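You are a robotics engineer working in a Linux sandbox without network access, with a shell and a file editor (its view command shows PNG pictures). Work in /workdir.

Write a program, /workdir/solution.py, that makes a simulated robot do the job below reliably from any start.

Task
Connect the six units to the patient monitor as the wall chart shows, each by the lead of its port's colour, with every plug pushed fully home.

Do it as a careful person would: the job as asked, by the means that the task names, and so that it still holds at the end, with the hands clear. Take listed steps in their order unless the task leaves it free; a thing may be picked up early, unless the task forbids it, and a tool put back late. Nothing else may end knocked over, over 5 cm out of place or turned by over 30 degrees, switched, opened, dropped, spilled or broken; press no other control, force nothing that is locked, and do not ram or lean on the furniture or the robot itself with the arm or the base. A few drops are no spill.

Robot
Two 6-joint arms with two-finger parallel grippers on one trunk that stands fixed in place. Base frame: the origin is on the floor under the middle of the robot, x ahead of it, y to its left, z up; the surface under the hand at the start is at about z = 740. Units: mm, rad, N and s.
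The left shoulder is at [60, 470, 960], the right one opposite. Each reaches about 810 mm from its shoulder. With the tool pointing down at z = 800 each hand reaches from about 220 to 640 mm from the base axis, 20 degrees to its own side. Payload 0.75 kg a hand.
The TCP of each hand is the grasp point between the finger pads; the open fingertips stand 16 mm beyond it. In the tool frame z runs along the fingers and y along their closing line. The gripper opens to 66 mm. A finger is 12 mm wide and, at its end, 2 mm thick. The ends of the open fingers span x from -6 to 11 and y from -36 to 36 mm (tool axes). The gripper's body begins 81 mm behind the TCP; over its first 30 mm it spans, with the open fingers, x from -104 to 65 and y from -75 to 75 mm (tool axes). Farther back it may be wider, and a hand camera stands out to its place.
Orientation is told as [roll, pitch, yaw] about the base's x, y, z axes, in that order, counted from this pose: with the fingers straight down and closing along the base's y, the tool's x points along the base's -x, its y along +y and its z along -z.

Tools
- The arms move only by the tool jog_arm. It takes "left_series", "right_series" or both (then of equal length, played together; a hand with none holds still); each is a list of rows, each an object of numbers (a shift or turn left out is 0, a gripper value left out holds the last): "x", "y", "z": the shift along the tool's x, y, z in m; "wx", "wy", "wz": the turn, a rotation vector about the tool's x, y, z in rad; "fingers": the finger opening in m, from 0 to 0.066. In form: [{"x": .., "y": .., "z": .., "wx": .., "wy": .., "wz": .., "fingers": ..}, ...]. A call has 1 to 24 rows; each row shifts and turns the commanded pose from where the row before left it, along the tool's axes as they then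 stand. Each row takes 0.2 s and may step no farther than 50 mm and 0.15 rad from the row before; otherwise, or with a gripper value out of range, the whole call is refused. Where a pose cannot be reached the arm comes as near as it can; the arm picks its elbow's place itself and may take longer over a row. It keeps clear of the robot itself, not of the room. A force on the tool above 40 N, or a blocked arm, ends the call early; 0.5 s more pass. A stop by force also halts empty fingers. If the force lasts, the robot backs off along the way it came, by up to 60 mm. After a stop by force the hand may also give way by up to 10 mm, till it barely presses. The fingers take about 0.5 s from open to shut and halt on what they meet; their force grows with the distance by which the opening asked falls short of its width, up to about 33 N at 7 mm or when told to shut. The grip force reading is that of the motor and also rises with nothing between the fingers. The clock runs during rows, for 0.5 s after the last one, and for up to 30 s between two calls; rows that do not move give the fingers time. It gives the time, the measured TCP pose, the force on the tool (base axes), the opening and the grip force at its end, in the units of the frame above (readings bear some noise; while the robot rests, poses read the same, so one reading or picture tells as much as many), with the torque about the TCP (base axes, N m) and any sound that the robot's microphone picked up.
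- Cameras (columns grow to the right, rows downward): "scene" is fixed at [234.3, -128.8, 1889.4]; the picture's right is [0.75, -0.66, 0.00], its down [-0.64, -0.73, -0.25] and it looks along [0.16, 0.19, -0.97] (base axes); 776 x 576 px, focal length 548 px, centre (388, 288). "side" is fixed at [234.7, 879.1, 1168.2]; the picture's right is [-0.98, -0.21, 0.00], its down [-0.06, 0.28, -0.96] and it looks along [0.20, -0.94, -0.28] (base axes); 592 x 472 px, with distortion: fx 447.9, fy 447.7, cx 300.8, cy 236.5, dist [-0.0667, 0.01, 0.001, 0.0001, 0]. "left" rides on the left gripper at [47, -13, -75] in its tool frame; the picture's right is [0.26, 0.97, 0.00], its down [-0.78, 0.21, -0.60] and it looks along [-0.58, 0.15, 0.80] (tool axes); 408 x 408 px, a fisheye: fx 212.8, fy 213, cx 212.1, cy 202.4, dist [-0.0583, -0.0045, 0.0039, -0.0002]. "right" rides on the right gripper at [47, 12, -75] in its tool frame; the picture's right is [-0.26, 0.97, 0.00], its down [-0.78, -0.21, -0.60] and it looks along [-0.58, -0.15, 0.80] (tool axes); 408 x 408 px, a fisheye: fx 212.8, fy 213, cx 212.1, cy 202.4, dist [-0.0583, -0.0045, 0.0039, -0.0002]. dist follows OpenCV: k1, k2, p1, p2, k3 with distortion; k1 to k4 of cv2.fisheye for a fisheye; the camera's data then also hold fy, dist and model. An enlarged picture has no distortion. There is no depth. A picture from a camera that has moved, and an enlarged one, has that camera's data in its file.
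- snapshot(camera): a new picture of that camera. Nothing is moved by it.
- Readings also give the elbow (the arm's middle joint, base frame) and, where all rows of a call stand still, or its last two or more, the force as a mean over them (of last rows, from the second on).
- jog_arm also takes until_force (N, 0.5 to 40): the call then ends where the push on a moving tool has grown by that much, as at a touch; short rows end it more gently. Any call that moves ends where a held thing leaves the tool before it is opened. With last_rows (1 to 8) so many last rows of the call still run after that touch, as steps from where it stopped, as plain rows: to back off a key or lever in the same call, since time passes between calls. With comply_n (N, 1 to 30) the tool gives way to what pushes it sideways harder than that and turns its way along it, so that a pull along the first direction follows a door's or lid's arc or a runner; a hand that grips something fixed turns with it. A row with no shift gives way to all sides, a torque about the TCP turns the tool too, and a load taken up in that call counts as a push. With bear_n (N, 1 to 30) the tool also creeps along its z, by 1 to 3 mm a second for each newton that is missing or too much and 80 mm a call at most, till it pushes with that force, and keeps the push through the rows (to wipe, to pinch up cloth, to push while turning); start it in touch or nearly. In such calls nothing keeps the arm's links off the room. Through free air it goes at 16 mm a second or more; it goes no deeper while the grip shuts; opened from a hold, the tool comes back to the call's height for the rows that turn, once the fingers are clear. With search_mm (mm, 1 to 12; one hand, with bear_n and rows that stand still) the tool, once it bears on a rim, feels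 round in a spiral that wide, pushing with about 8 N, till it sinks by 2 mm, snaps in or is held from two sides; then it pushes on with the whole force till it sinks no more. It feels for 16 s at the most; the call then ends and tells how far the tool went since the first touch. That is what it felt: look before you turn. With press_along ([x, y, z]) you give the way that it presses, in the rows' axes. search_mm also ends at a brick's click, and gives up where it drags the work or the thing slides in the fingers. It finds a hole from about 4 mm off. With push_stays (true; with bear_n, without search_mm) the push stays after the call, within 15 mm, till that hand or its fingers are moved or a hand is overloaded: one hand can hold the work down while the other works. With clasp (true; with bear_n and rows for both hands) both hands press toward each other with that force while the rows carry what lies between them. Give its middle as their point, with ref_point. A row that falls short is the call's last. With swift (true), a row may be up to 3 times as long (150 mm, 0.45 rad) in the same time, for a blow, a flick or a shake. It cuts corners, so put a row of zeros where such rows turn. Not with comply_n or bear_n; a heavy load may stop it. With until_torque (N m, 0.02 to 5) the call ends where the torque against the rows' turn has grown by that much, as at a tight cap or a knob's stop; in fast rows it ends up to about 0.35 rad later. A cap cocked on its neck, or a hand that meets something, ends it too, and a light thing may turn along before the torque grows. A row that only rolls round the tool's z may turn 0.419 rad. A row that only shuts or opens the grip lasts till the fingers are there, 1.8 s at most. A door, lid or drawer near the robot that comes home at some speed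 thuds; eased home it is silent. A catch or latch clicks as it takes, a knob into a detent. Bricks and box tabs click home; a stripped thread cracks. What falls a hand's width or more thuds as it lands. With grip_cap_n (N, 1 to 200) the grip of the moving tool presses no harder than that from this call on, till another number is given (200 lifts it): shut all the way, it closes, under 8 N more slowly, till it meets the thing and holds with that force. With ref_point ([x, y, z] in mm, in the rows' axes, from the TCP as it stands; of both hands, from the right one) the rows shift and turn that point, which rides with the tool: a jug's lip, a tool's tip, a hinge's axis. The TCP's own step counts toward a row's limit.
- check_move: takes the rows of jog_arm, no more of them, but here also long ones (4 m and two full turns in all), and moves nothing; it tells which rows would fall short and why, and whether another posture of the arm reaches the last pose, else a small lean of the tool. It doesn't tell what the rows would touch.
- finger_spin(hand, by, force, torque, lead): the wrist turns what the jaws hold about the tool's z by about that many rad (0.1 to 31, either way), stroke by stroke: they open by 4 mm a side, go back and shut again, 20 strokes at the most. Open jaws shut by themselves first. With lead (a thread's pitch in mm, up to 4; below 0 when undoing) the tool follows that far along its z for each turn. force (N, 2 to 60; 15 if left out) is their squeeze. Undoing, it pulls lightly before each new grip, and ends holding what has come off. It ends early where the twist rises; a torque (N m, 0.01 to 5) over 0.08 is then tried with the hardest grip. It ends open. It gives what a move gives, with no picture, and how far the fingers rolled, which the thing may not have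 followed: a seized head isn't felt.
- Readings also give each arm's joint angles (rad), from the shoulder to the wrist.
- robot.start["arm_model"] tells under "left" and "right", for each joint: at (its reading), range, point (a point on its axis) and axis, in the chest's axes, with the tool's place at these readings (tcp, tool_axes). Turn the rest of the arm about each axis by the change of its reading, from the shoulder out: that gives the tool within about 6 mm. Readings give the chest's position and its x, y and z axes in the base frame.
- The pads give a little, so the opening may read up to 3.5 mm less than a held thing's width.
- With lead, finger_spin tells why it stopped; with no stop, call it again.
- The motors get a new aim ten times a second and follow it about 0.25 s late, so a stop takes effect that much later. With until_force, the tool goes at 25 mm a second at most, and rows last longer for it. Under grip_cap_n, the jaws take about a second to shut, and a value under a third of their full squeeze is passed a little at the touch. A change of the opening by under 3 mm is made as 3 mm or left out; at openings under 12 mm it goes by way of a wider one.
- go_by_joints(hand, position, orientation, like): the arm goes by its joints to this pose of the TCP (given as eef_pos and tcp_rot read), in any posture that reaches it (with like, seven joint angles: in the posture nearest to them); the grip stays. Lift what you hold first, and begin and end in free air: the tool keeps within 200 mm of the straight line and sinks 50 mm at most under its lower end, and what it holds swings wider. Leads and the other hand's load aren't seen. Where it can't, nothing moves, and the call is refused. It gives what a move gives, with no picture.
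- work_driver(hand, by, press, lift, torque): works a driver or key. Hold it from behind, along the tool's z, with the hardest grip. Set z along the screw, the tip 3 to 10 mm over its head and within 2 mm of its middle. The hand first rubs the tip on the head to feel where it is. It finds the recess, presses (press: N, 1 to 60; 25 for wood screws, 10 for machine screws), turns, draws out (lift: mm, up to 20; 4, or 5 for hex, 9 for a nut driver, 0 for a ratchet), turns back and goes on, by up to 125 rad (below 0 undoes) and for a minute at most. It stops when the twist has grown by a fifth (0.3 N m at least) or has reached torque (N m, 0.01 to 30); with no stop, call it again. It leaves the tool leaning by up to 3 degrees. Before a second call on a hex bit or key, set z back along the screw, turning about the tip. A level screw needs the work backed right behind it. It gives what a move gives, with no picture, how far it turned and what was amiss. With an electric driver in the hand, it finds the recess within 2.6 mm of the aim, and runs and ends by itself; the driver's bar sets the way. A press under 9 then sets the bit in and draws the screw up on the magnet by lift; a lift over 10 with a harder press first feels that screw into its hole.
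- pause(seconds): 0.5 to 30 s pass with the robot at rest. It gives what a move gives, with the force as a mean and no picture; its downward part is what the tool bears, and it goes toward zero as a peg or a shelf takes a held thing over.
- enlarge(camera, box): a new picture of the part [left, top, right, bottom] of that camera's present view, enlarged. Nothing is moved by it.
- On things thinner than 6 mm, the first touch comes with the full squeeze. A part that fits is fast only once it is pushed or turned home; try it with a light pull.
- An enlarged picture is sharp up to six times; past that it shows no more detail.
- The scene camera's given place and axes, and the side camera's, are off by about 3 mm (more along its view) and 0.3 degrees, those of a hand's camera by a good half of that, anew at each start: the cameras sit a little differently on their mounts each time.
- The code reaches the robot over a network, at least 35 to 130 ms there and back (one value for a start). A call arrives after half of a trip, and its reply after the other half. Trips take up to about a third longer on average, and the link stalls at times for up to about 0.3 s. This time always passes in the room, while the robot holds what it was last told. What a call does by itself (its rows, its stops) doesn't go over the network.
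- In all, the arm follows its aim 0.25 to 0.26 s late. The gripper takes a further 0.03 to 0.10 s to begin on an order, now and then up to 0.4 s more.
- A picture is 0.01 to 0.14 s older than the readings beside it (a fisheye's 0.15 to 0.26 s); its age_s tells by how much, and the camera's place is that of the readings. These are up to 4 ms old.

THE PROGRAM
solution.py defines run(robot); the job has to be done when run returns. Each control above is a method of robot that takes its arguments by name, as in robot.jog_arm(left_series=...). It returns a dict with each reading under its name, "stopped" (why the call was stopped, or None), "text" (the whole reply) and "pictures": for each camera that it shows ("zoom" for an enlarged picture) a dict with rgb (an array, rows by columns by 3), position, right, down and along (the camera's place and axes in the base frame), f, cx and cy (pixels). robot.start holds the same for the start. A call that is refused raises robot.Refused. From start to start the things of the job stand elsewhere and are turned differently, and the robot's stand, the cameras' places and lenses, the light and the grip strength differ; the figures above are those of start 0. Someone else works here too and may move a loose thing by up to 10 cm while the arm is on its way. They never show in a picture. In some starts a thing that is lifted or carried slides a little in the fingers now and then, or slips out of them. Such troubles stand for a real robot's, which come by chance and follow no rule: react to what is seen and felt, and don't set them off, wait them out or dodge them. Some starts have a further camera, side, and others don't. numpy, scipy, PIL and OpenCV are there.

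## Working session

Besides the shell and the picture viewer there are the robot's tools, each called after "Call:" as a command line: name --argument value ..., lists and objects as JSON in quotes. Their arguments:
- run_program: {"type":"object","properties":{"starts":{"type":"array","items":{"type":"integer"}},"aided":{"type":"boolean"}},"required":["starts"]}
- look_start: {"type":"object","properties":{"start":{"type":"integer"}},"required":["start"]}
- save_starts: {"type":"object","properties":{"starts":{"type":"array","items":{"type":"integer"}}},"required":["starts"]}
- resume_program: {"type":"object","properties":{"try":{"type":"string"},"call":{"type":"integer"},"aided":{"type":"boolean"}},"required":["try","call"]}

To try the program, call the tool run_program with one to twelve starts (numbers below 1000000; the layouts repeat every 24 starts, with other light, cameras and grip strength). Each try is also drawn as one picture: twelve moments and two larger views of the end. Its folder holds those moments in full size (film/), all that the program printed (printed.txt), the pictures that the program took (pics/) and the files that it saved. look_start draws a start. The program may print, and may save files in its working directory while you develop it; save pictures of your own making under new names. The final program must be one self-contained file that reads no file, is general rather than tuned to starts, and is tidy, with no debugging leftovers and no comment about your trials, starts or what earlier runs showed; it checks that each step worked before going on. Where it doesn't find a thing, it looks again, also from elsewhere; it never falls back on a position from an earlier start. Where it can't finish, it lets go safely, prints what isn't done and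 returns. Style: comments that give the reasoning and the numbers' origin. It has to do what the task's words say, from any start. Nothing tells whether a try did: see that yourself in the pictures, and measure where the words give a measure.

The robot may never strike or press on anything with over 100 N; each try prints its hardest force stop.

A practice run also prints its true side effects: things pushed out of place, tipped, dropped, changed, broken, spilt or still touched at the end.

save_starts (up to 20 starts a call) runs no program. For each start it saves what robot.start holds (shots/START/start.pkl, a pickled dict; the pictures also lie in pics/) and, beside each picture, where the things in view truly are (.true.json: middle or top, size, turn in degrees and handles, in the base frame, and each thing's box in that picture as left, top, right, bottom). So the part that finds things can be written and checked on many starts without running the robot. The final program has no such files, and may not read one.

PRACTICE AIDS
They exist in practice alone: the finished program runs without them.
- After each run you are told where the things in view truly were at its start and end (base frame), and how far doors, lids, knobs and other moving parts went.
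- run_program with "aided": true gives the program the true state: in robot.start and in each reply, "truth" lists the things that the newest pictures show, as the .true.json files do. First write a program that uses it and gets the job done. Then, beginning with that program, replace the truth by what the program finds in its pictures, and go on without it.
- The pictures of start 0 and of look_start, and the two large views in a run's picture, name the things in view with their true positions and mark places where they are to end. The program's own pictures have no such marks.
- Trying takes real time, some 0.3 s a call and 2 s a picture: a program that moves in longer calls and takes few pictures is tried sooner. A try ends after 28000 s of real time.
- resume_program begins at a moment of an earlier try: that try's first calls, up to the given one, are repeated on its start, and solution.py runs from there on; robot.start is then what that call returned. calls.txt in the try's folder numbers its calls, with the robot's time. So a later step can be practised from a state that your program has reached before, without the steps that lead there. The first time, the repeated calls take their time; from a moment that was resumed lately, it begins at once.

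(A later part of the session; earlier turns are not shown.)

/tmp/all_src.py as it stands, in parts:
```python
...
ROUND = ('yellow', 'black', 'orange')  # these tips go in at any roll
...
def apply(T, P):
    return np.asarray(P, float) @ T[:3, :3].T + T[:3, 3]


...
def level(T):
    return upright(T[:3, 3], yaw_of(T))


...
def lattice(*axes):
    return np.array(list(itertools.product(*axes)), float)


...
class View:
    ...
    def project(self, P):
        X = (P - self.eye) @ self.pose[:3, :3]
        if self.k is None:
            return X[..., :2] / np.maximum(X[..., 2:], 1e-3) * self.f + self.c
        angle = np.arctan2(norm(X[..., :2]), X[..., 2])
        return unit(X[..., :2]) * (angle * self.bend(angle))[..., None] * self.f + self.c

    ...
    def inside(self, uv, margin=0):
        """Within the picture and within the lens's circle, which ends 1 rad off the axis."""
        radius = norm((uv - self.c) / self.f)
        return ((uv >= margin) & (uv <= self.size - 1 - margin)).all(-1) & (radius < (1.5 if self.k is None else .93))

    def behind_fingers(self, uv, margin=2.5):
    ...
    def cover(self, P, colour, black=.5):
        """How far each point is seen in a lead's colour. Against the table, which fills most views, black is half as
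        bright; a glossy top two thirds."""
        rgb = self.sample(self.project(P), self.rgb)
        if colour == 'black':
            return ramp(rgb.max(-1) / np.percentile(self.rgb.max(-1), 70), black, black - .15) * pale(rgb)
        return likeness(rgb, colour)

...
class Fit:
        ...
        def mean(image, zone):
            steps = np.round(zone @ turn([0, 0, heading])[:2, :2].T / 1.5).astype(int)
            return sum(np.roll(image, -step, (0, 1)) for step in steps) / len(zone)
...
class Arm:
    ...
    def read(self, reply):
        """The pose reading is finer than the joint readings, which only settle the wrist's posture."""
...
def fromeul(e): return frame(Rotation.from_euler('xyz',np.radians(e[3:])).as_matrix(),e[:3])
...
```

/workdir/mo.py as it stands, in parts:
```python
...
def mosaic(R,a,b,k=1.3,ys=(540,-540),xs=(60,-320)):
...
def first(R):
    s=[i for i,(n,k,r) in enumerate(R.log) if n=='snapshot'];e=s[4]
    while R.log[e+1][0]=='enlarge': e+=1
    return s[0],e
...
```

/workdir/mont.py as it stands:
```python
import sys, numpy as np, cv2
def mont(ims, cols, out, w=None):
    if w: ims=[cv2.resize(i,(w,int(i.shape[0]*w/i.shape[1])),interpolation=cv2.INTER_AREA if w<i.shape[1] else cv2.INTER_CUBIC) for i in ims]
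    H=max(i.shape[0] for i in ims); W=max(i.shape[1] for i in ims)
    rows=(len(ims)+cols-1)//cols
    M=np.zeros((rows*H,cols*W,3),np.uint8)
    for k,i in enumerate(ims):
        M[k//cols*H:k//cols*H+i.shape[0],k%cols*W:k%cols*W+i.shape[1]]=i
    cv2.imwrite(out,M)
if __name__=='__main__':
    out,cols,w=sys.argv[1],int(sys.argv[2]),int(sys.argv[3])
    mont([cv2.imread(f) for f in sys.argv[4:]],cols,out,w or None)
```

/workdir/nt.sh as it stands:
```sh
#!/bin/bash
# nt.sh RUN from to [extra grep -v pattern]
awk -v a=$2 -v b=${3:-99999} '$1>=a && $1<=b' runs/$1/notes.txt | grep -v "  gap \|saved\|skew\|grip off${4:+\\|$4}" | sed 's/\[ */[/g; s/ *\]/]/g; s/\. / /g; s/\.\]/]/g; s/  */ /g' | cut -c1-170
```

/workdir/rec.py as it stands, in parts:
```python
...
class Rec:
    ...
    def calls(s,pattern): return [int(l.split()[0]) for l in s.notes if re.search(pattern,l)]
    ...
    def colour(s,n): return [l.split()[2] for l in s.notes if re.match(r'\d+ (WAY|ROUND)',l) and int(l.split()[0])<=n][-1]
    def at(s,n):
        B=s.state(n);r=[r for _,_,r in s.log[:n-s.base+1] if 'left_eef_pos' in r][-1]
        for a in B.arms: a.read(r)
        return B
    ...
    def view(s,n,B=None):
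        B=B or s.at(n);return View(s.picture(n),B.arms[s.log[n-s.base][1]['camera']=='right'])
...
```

```bash
cd /workdir && for s in 0 2 3 4 6 8 9 62 17 141 70 142; do echo "== $s"; ./nt.sh 045_start$s 0 | grep "pieces\|ROUND\|TROUBLE"; done; cat > t56.py <<'E'
"""before/after plans of the lift experiment"""
from mo import *
ims=[]
for s in eval(sys.argv[2]):
    R=Rec('%s_start%d'%(sys.argv[1],s));a,b=first(R)
    last=R.calls('shut')[-1]
    ims+=[mosaic(R,a,b,.85,(350,-350)),mosaic(R,last+3,len(R.log)-1,.85,(350,-350))]
mont(ims,4,'v/a.png')
E
OMP_NUM_THREADS=1 python3 t56.py 045 "[0,2,3,6,9,62,17,70,142]"
```

```text
== 0
79 pieces orange [2241, 1872, 283, 9]
81 ROUND orange aloft [438 37 746 -2 -2 -104] right [-25 0 0 6] [400 -122 -99]
109 pieces yellow [2635, 2468, 245, 87]
111 ROUND yellow aloft [391 115 745 -2 -1 99] left [20 0 0 6] [389 184 81]
== 2
84 pieces orange [5693, 74, 0]
89 pieces yellow [3364, 1914, 0]
91 ROUND yellow aloft [332 -112 739 0 -1 128] right [45 0 0 6] [371 136 99]
== 3
76 pieces orange [3473, 2343, 0]
78 ROUND orange aloft [403 44 747 -1 -1 -81] right [20 1 0 6] [331 -195 -94]
112 pieces yellow [6232, 0, 0]
== 4
74 pieces orange [6034, 31, 0]
79 pieces yellow [5671, 0]
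== 6
77 pieces orange [3216, 2645, 0]
79 ROUND orange aloft [445 156 747 -2 1 -81] left [0 1 20 6] [316 -94 -92]
119 pieces yellow [5443, 0, 0, 0]
== 8
77 pieces orange [6166, 4, 2, 1]
82 pieces yellow [5677, 0, 0]
== 9
80 pieces orange [3253, 2454, 0]
82 ROUND orange aloft [461 4 746 -1 -1 -65] left [30 0 20 6] [435 -113 -78]
117 pieces yellow [4871, 0]
== 62
79 pieces orange [5925, 0, 0, 0]
84 pieces yellow [3895, 2284, 0, 0]
86 ROUND yellow aloft [311 -34 743 -0 -4 85] left [20 1 0 6] [302 159 107]
== 17
79 pieces orange [2289, 1436, 1369, 15]
81 ROUND orange aloft [416 -63 749 2 2 -103] right [20 0 0 6] [330 -337 -91]
86 TROUBLE the right arm cannot follow a line
95 pieces orange [3002, 1555, 1543, 0]
97 ROUND orange aloft [419 -62 741 -5 1 -103] right [20 1 0 6] [330 -337 -91]
123 pieces yellow [2707, 1414, 875, 0]
125 ROUND yellow aloft [279 -160 741 0 -3 109] right [20 0 0 6] [396 82 89]
== 141
78 pieces orange [5161, 12, 0, 0]
83 pieces yellow [5861, 0]
== 70
79 pieces orange [3269, 2772, 0, 0]
81 ROUND orange aloft [424 172 746 0 3 -58] left [20 0 0 6] [405 -9 -71]
107 pieces yellow [2727, 1828, 112, 6]
109 ROUND yellow aloft [348 192 740 -5 -3 90] left [20 0 0 6] [342 414 109]
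== 142
78 pieces orange [3245, 2755, 0, 0]
80 ROUND orange aloft [424 171 746 -0 2 -58] left [20 0 0 6] [405 -9 -71]
107 pieces yellow [4873, 5, 4, 0]
```

View /workdir/v/a.png

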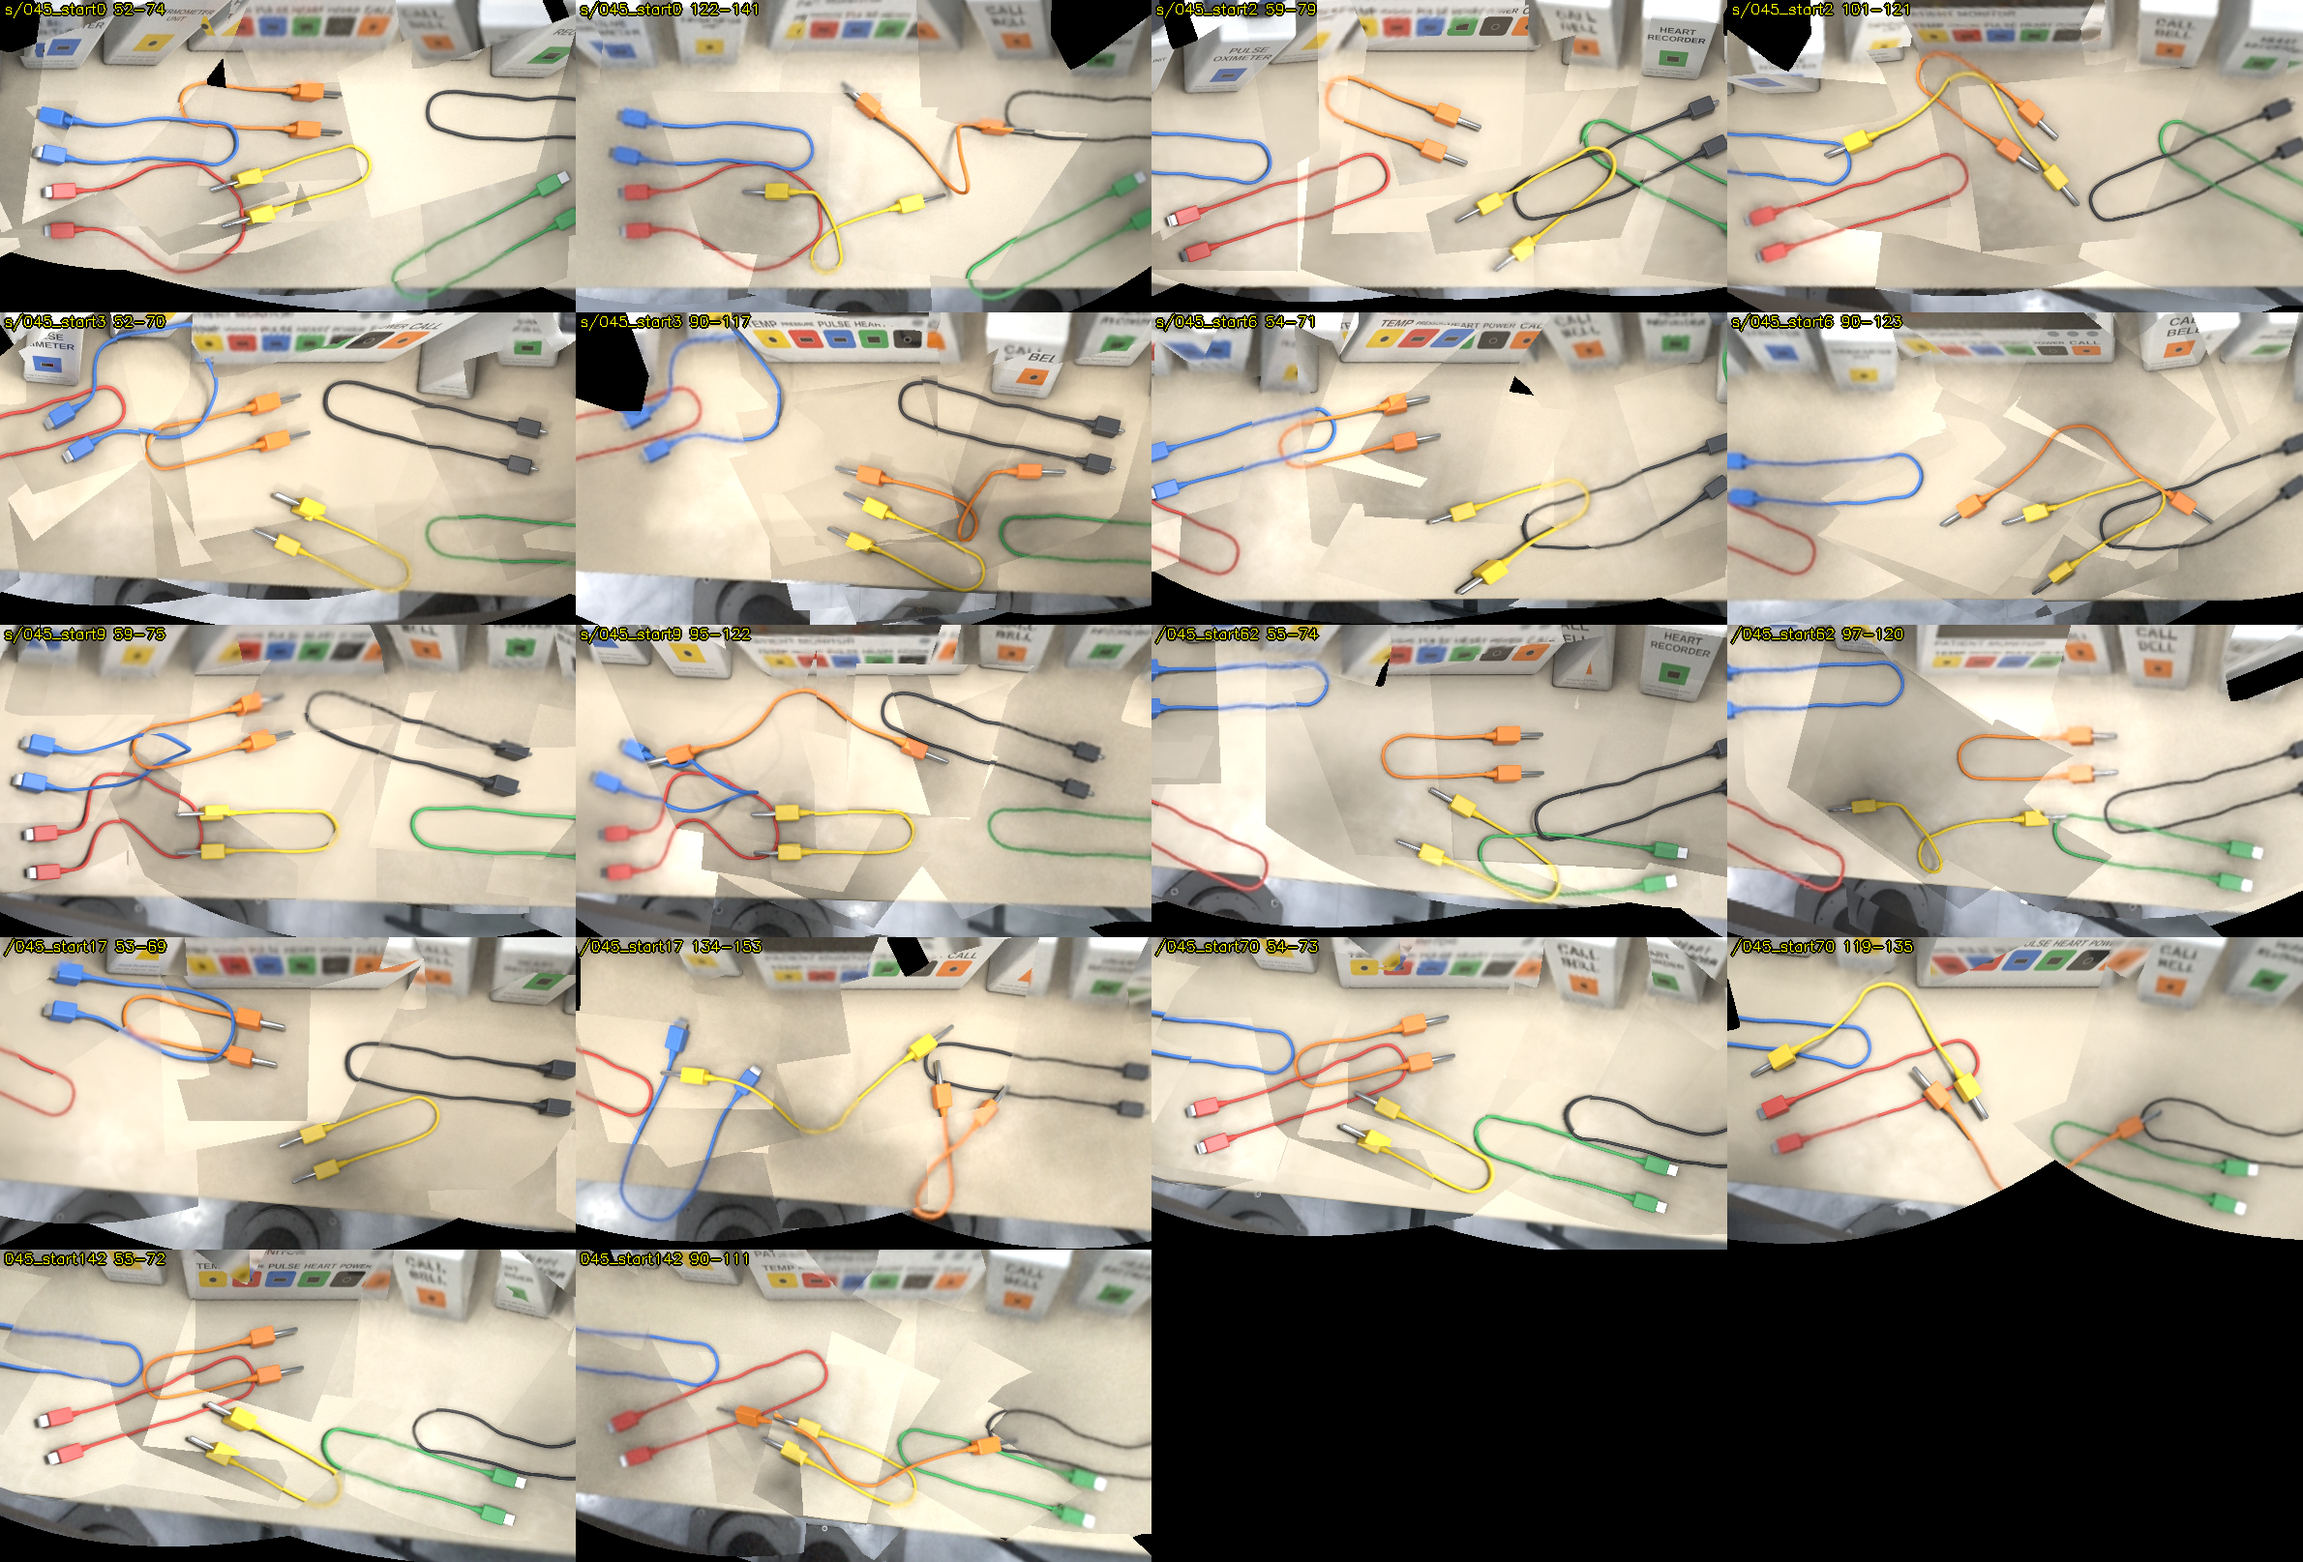

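```bash
cd /workdir && cat > t57.py <<'E'
from rec import *
for s in [0,2,3,6,9,62,17,70,142]:
    R=Rec('045_start%d'%s)
    for l in R.notes:
        if 'pieces' in l:
            n=int(l.split()[0]);colour=l.split()[2];B=R.at(n);view=R.view(n);plugs=B.loose[colour]
            middle = np.mean([apply(level(T), [-60, 0, -3]) for T in plugs], 0)
            P = middle + lattice(*2 * [np.linspace(-110, 110, 320)], [0]).reshape(320, 320, 3)
            seen = view.inside(view.project(P)) & ~view.behind_fingers(view.project(P))
            lead = seen & (view.cover(P, colour) > .4)
            count, pieces = cv2.connectedComponents(np.uint8(lead | ~seen))
            sizes = np.bincount(pieces[lead], minlength=count);o=np.argsort(-sizes)
            if len(o)>1 and sizes[o[1]]>700:
                print(s,colour,sizes[o[:3]],'gap %.1f'%(cv2.distanceTransform(np.uint8(pieces!=o[0]),cv2.DIST_L2,3)[pieces==o[1]].min()*220/320))
E
OMP_NUM_THREADS=1 python3 t57.py
```

```text
0 orange [2103 1764  265] gap 4.6
0 yellow [2696 2523  246] gap 25.2
2 yellow [3262 1832    0] gap 5.5
3 orange [3509 2353    0] gap 6.1
6 orange [3192 2634    0] gap 5.8
9 orange [3213 2433    0] gap 5.3
62 yellow [3761 2209    0] gap 5.6
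17 orange [2293 1437 1366] gap 5.9
17 orange [2922 1507 1495] gap 5.4
17 yellow [2691 1408  876] gap 4.6
70 orange [3258 2754    0] gap 4.1
70 yellow [2611 1747  109] gap 11.8
142 orange [3197 2719    0] gap 4.4
```

```bash
cd /workdir && cat > t58.py <<'E'
"""foreign connected cable over a plug at hover, against what followed"""
from rec import *
def measure(view,plug,colours):
    P=apply(level(plug),lattice(np.r_[-14:24:1.],np.r_[-16:17:1.],[7]).reshape(38,33,3));uv=view.project(P)
    seen=view.inside(uv)&~view.behind_fingers(uv,5)
    return {c:float(cv2.erode(np.float32(view.cover(P,c,.4)*seen),np.ones((3,3))).sum()) for c in colours}
out=[]
for d in sorted(glob.glob('runs/04[1-3]*')):
    R=Rec(d[5:])
    for i,l in enumerate(R.notes):
        if ' standoff ' in l:
            n=int(l.split()[0]);B=R.at(n);c=R.colour(n)
            cs={k[0] for k in B.home}-{c}
            if not cs: continue
            e=np.array([float(x) for x in re.findall(r'\[([^\]]*)\]',l)[1].split()])
            m=measure(R.view(n,B),fromeul(e),cs);k=max(m,key=m.get)
            nxt=[x for x in R.notes[i+1:] if re.search('HOME|STUCK|TROUBLE|WAY|ROUND|TUG',x)][:1]
            out.append((m[k],d[5:],n,c,k,nxt[0][:70] if nxt else ''))
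out.sort(reverse=True);print(len(out));pickle.dump(out,open('v/t58.pkl','wb'))
for o in out[:45]: print('%.0f'%o[0],*o[1:])
E
OMP_NUM_THREADS=1 python3 t58.py
```

```text
495
191 041_start78 575 black orange 586 TROUBLE something lies under the fingers
171 041_start78 573 black orange 573 WAY black monitor [420.  51. 751.   1.  -2.  26.] left [45  0  0  
167 043_start137 579 blue yellow 609 HOME blue monitor [10.   0.1 -0.7] roll 0
150 043_start137 554 blue yellow 559 TROUBLE the fingers shut on 19 mm, not on the blue plug alone
142 041_start78 534 black orange 545 TROUBLE something lies under the fingers
135 041_start78 532 black orange 532 WAY black monitor [416.  53. 751.  -1.  -1.  28.] left [45  0  0  
101 043_start142 880 red yellow 880 TROUBLE the red plug is no longer where it was
99 042_start102 727 blue yellow 749 HOME blue blue [10.6  0.  -0.4] roll 0
93 042_start110 702 green blue 716 TROUBLE the green plug is not seen in the fingers
88 043_start143 534 black orange 534 ROUND black monitor [402. -56. 748.   0.  -1. -64.] left [20.  0. 
87 043_start137 686 blue yellow 718 HOME blue blue [11.   0.4 -1. ] roll 0
85 043_start122 974 black red 982 TROUBLE the right arm was stopped: stopped in row 10 (right hand):
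83 043_start143 536 black orange 553 TROUBLE the black plug is not seen in the fingers
80 043_start142 827 red yellow 827 TROUBLE the red plug is no longer where it was
79 041_start74 631 black orange 641 TROUBLE the right arm was stopped: stopped in row 3 (right hand): 
68 043_start133 1316 green black 1316 ROUND green green [ 387. -142.  751.   90.   10.  -69.] right [ 2
67 041_start95 434 black orange 494 STUCK black monitor [15.9 -2.   3.8] roll 0
65 043_start133 829 green orange 829 ROUND green green [442.   7. 750. -69.  20. -57.] right [20.  0. 9
58 043_start137 984 green black 1017 WAY green green [ 306. -266.  746.    2.   -1. -113.] right [25  
56 043_start133 643 green orange 716 TROUBLE no loose green plug was found
56 042_start110 749 green blue 772 HOME green monitor [13.9 -0.2  0. ] roll 0
47 043_start133 1276 green black 1276 ROUND green green [ 387. -136.  752.   88.   11.  -71.] right [ 2
46 043_start133 1412 green black 1412 ROUND green green [ 385. -132.  751.   89.    7.  -69.] right [  
46 043_start133 1180 green black 1210 ROUND green green [ 387. -123.  742.   87.    3.  -75.] right [ 2
45 042_start106 725 green black 750 HOME green green [14.3  2.2  0.2] roll 0
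44 043_start126 729 blue yellow 776 HOME blue blue [10.4  0.8 -0.9] roll 0
44 043_start137 982 green black 982 ROUND green green [ 338. -329.  749.   70.   -2. -117.] right [ 20
39 042_start110 646 green black 676 HOME green green [15.8 -3.   0.1] roll 0
37 043_start133 1381 green black 1410 WAY green green [ 387. -131.  741.   16.    1.  -71.] right [25  
37 043_start133 1450 green black 1503 ROUND green green [ 385. -128.  742.   87.    7.  -71.] right [ 2
37 043_start133 1212 green black 1242 ROUND green green [ 388. -130.  743.   87.    2.  -74.] right [ 2
36 043_start133 1505 green black 1535 ROUND green green [ 387. -137.  742.   86.    1.  -72.] right [  
35 043_start133 1448 green black 1448 ROUND green green [ 379. -112.  744.   87.   16.  -70.] right [ 2
33 043_start133 1741 green black 1771 ROUND green green [ 362. -105.  744.   89.    3.  -76.] right [  
32 043_start133 1709 green black 1739 ROUND green green [ 386. -137.  742.   87.    3.  -71.] right [ 2
32 043_start133 1244 green black 1274 WAY green green [ 390. -134.  742.   17.   10.  -70.] right [25  
31 043_start133 1677 green black 1707 ROUND green green [ 383. -127.  742.   86.    3.  -72.] right [ 2
28 042_start110 747 green blue 747 WAY green monitor [373.  31. 749. -23.   1. 151.] right [45  0  0 
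27 043_start133 1415 green black 1446 ROUND green green [ 381. -118.  742.   86.    2.  -73.] right [ 2
26 043_start133 1279 green black 1309 ROUND green green [ 388. -140.  743.  -87.   18.  -66.] right [20
25 043_start133 962 green black 987 WAY blue monitor [388. 309. 746.   3.  -2.  66.] left [45  0  0  1
25 043_start133 1675 green black 1675 ROUND green green [ 378. -108.  744.   87.   16.  -68.] right [ 2
25 042_start102 532 green black 580 STUCK green monitor [9.5 0.5 0.2] roll 0
24 041_start74 1084 green black 1121 STUCK green green [11.1  0.7 -1. ] roll 0
23 043_start139 750 green black 781 HOME green monitor [14.7 -1.4  0.3] roll 0
```

```bash
cd /workdir && cat > t59.py <<'E'
import glob,re,collections,sys,numpy as np
st=collections.defaultdict(collections.Counter);det=[]
for d in sorted(glob.glob('runs/'+sys.argv[1])):
    L=open(d+'/notes.txt').read().split('\n');cur=None
    for l in L:
        if re.match(r'\d+ (WAY|ROUND)',l):
            b=re.findall(r'\[([^\]]*)\]',l);e=[float(x) for x in b[0].split()];g=[float(x) for x in b[1].split()]
            cur=(int(abs(round((g[2]+e[3])/10))*10),abs(e[3])>12 and abs(e[3])<78),l;beside=0
        elif re.match(r'\d+ (TUG|CHECK)',l): cur=None
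        elif cur and ' beside ' in l: beside=float(l.split()[-1])
        elif cur and (' in hand' in l or 'pivoted' in l or ' fit ' in l): st[cur[0]]['ok']+=1;cur=None
        elif cur and 'TROUBLE' in l:
            t=l.split('TROUBLE ')[1];k='zero' if 'on 0 mm' in t else 'under' if 'under the' in t else 'shut' if 'shut on' in t else 'other'
            st[cur[0]][k]+=1
            if k!='other': det.append((k,d[5:],re.sub(r'\.? +',' ',cur[1])[:70],beside,t[16:26] if k=='shut' else ''))
            cur=None
for k in sorted(st): print(k,dict(st[k]))
for x in sorted(det): print(*x)
E
python3 t59.py '04[0-3]*'
```

```text
(0, False) {'ok': 545, 'shut': 3, 'other': 11, 'under': 13}
(0, True) {'other': 2, 'ok': 6, 'shut': 3}
(10, False) {'ok': 74, 'shut': 2, 'other': 2, 'zero': 2}
(10, True) {'ok': 1}
(20, False) {'ok': 30, 'other': 5}
(20, True) {'shut': 2, 'ok': 9, 'other': 3}
(30, False) {'ok': 14, 'other': 4, 'zero': 3}
(30, True) {'other': 3, 'shut': 1, 'ok': 3}
shut 040_start57 395 ROUND blue blue [434 43 747 1 0 59.] left [ 30 0 -12 6.] [405 190  0.27  on 2 mm, 
shut 040_start59 288 WAY orange orange [ 385 -257 745 8 1 -53.] right [45 0 0 1]  1.36  on 19 mm,
shut 040_start62 297 ROUND yellow monitor [422 -26 745 1 1 -61.] left [20 0 0 6.] [422  0.16  on 18 mm,
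shut 040_start63 201 WAY yellow yellow [353 246 745 -17 8 96.] left [35 0 0 1]  0.85  on 13 mm,
shut 041_start75 559 ROUND blue blue [411 273 753 75 2 58.] left [ 20 0 -45 6.] [377 24 0.77  on 21 mm,
shut 041_start79 239 ROUND orange orange [421 2 746 -0 1 -81.] right [0 0 0 6.] [ 390 - 0.83  on 21 mm,
shut 041_start85 419 ROUND green monitor [ 536 -429 750 -69 1 -15.] right [45 0 54 6.]  0.15  on 21 mm,
shut 043_start122 1012 WAY black monitor [ 347 -125 745 -46 -1 115.] right [45 0 46 1.]  1.18  on 21 mm,
shut 043_start122 1070 ROUND black monitor [ 387 -183 749 -42 -26 164.] right [ 0 0 42 6 0.14  on 21 mm,
shut 043_start122 1118 ROUND black monitor [ 381 -175 750 -52 -25 156.] right [ 0 0 52 6 0.2  on 21 mm,
shut 043_start137 551 WAY blue monitor [441 -46 745 1 -0 48.] right [45 0 0 1]  1.29  on 19 mm,
under 040_start67 370 WAY yellow monitor [400 184 745 -1 -1 -53.] left [45 0 0 1]  0.07 
under 040_start70 337 ROUND green monitor [ 400 -140 749 -0 0 -89.] left [45 0 0 6.] [ 3 1.09 
under 040_start70 359 ROUND green monitor [ 401 -143 749 0 -0 -88.] left [45 0 0 6.] [ 3 0.81 
under 041_start74 929 WAY green monitor [ 328 -289 747 0 1 -116.] right [45 0 0 1]  0.15 
under 041_start74 994 WAY green monitor [ 341 -245 746 0 1 -114.] right [45 0 0 1]  0.59 
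under 041_start78 532 WAY black monitor [416 53 751 -1 -1 28.] left [45 0 0 1]  1.22 
under 041_start78 573 WAY black monitor [420 51 751 1 -2 26.] left [45 0 0 1]  1.13 
under 041_start89 351 ROUND yellow monitor [452 157 746 1 0 84.] left [20 0 0 6.] [452 1 0.66 
under 043_start122 719 ROUND black black [ 408 -176 746 -3 1 -76.] right [20 0 0 6.] [ 37 0.78 
under 043_start139 393 WAY yellow monitor [394 188 746 3 -3 -61.] left [45 0 0 1]  1.05 
under 043_start139 447 WAY yellow monitor [418 219 748 -2 1 -52.] left [45 0 0 1]  1.1 
under 043_start139 506 WAY yellow monitor [421 204 743 1 0 -51.] left [45 0 0 1]  0.97 
under 043_start143 204 WAY orange orange [402 140 746 0 0 -33.] left [45 0 0 1]  0.51 
zero 041_start81 346 ROUND yellow yellow [280 7 746 -0 -1 104.] left [ 0 0 12 6.] [326  0.12 
zero 043_start137 501 ROUND blue monitor [521 149 745 1 -1 83.] left [ 0 0 -28 6.] [435  0.07 
zero 043_start139 827 ROUND blue monitor [454 417 747 4 -1 106.] left [ 30 0 -12 6.] [48 0.97 
zero 043_start143 183 ROUND orange orange [387 124 747 0 1 -43.] right [ 0 0 28 6.] [396 0.09 
zero 043_start143 256 ROUND orange orange [342 147 746 1 -2 -33.] right [ 0 0 28 6.] [38 0.91 
```

```bash
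cd /workdir && OMP_NUM_THREADS=1 python3 mo.py 1.1 3 "040_start67:[(360,376,50)]" "043_start139:[(385,399,50),(437,452,50),(496,511,50)]" "043_start143:[(195,210,50)]" "041_start74:[(920,934,-250)]"; cat tr.py | head -20; OMP_NUM_THREADS=1 python3 tr.py 043_start139 397 408
```

```text
"""tr.py RUN from to : true tool poses and texts by call"""
from rec import *
R=Rec(sys.argv[1])
for n in range(int(sys.argv[2]),int(sys.argv[3])+1):
    name,k,r=R.log[n-R.base]
    if 'left_eef_pos' not in r: continue
    B=R.at(n);h=k.get('hand') or ('left' if 'left_series' in k else 'right');a=B.arms[h=='right']
    print(n,name[:3],h[0],len(k.get(h+'_series',[])),eul(a.pose@frame(DOWN)).round().astype(int).tolist(),a.force.round().astype(int).tolist(),a.opening,[t[:110] for t in extra(r)])
398 go_ l 0 [402, 187, 773, 1, -49, -61] [-3, 1, 13] 24.8 []
399 go_ l 0 [403, 187, 773, 0, -49, -61] [0, 1, -1] 24.8 []
400 go_ l 0 [395, 192, 777, 1, -47, -62] [5, -2, -7] 24.8 []
401 go_ l 0 [401, 187, 773, 2, -49, -62] [-3, 2, 11] 24.8 []
402 go_ l 0 [403, 187, 773, 2, -49, -62] [2, 0, -2] 24.8 []
403 go_ l 0 [393, 191, 776, 0, -47, -62] [4, -2, -7] 24.8 []
404 go_ l 0 [402, 189, 773, 1, -49, -61] [-2, 2, 12] 24.8 []
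405 go_ l 0 [403, 188, 773, 1, -49, -61] [1, -1, -1] 24.8 []
406 go_ l 0 [395, 191, 777, 1, -47, -62] [4, -2, -8] 24.8 []
407 go_ l 0 [395, 192, 777, 1, -47, -62] [2, 0, -2] 24.8 []
408 go_ l 0 [395, 192, 777, 1, -47, -62] [2, 1, -1] 24.8 []
```

View /workdir/v/a.png

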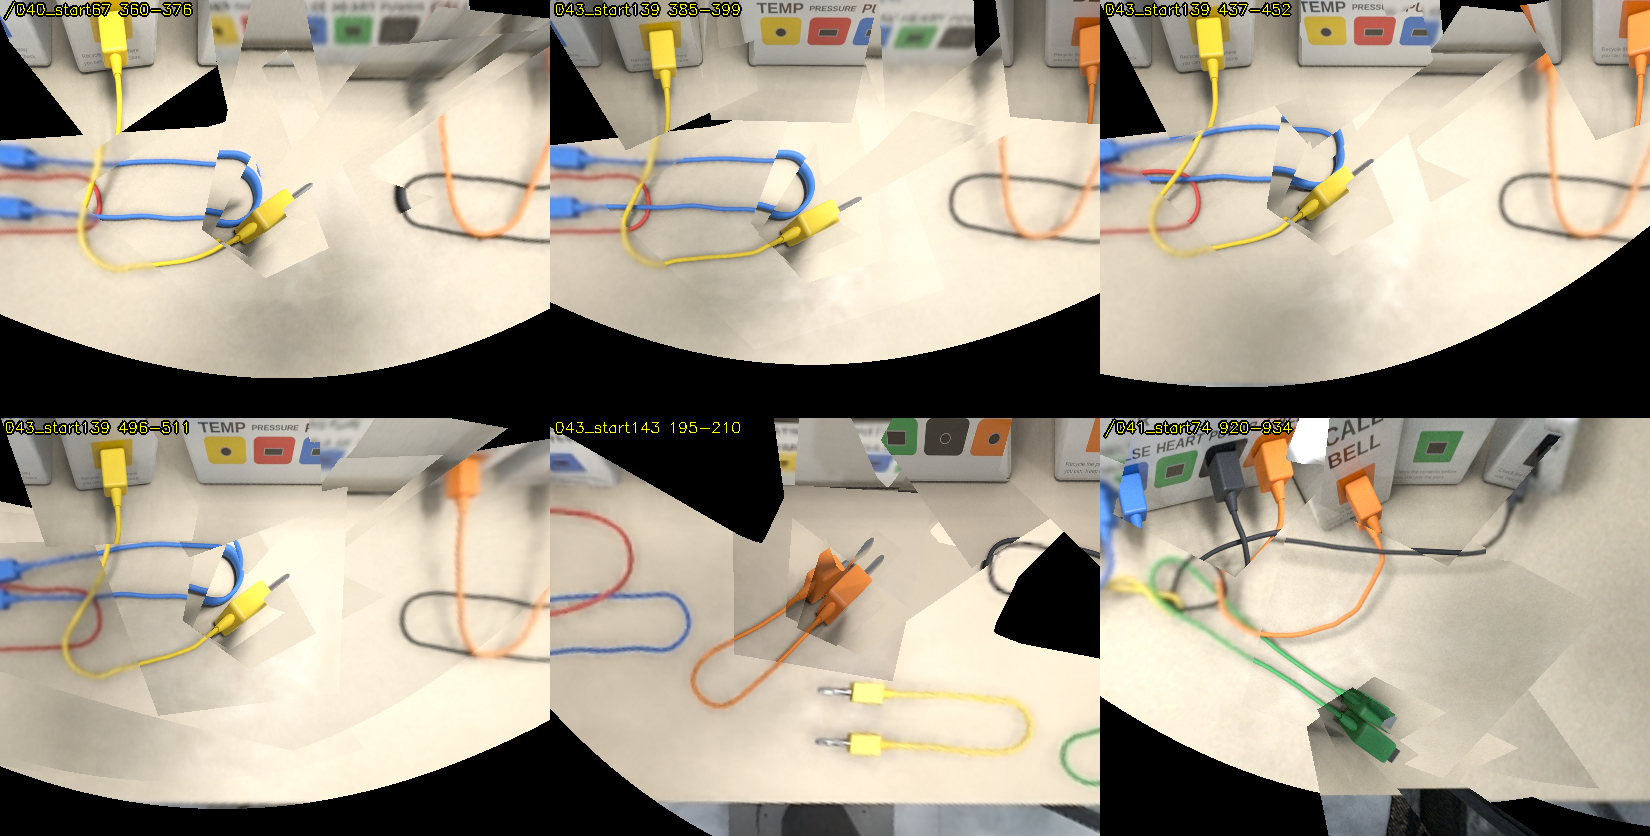

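```bash
cd /workdir && for d in runs/04[0-3]*; do if grep -q "ROUND [a-z]* off" $d/notes.txt; then echo "${d:5} L$((${d##*start}%24)) $(grep -o 'home [0-9]*' $d/printed.txt) t$(grep -c TROUBLE $d/notes.txt) off:$(grep "ROUND [a-z]* off" $d/notes.txt | awk '{print $3}' | tr '\n' ' ') $(grep 'harm' $d/notes.txt | cut -d' ' -f3- | tr -d "'") $(grep ORDER $d/notes.txt | cut -d' ' -f3- | tr -d "',")"; fi; done
```

```text
040_start65 L17 home 5 t8 off:green  {yel>ora: 2.0, red>blu: 2.0, red>ora: 0.8, blu>ora: 3.3, gre>bla: 2.0, bla>gre: 1.5} (orange yellow blue red black green)
040_start68 L20 home 12 t1 off:black  {yel>ora: 1.7, red>blu: 2.9, gre>bla: 2.1, gre>ora: 1.5, bla>ora: 1.0} (orange yellow blue red black green)
041_start78 L6 home 
home 12 t8 off:green  {yel>ora: 2.0, red>blu: 2.2, red>ora: 1.5, blu>ora: 2.0, gre>bla: 3.0, bla>gre: 1.5} (orange yellow black green blue red)
041_start80 L8 home 12 t0 off:black  {yel>ora: 2.0, red>blu: 2.1, blu>ora: 0.2, gre>yel: 0.6, gre>bla: 4.5, gre>ora: 1.3, bla>ora: 0.1} (orange yellow black green blue red)
041_start85 L13 home 12 t3 off:green  {yel>ora: 0.7, red>blu: 2.0, blu>red: 2.0, gre>bla: 3.1, gre>ora: 2.0, bla>gre: 1.5, bla>ora: 2.0} (orange yellow black green blue red)
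041_start89 L17 home 12 t6 off:green  {yel>ora: 2.0, red>blu: 2.0, red>ora: 1.2, blu>ora: 3.6, gre>bla: 2.0, bla>gre: 1.5} (orange yellow blue red black green)
042_start102 L6 home 12 t0 off:green  {yel>ora: 2.0, red>blu: 2.1, red>ora: 1.5, blu>ora: 2.0, gre>bla: 3.0, bla>gre: 1.5} (orange yellow black green blue red)
042_start111 L15 home 12 t0 off:red  {yel>ora: 0.0, red>blu: 4.0, blu>yel: 0.6, blu>red: 1.5, gre>ora: 3.0, bla>gre: 1.1, bla>ora: 2.0, ora>yel: 0.5} (yellow orange green black blue red)
042_start116 L20 home 12 t0 off:black  {yel>ora: 1.0, red>blu: 2.9, gre>bla: 3.0, gre>ora: 1.5, bla>ora: 1.3} (orange yellow blue red black green)
043_start126 L6 home 12 t3 off:green  {yel>ora: 2.0, red>blu: 2.2, red>ora: 1.4, blu>ora: 2.0, gre>bla: 2.9, bla>gre: 1.5} (orange yellow black green blue red)
043_start133 L13 home 
home 11 t5 off:green  {yel>ora: 0.6, red>blu: 2.0, blu>red: 2.0, gre>bla: 4.0, gre>ora: 2.0, bla>gre: 1.5, bla>ora: 2.0} (orange yellow black green blue red)
043_start137 L17 home 12 t3 off:green  {yel>ora: 2.0, red>blu: 2.0, red>ora: 1.7, blu>ora: 3.0, gre>bla: 2.0, bla>gre: 1.5} (orange yellow blue red black green)
```

```bash
cd /workdir && python3 - <<'E' > /tmp/args
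import re
for r in '043_start133 041_start85 043_start126 042_start102 043_start137 041_start89'.split():
    L=open('/workdir/runs/%s/notes.txt'%r).read().split('\n')
    a=[int(l.split()[0]) for l in L if re.search('ROUND [a-z]* off',l)][-1];b=[int(l.split()[0]) for l in L if 'backed monitor' in l][0]
    print('%s:[(%d,%d,-300)]'%(r,a+14,b-5))
E
OMP_NUM_THREADS=1 python3 mo.py 1.0 3 $(cat /tmp/args)
```

```text
(no output)
```

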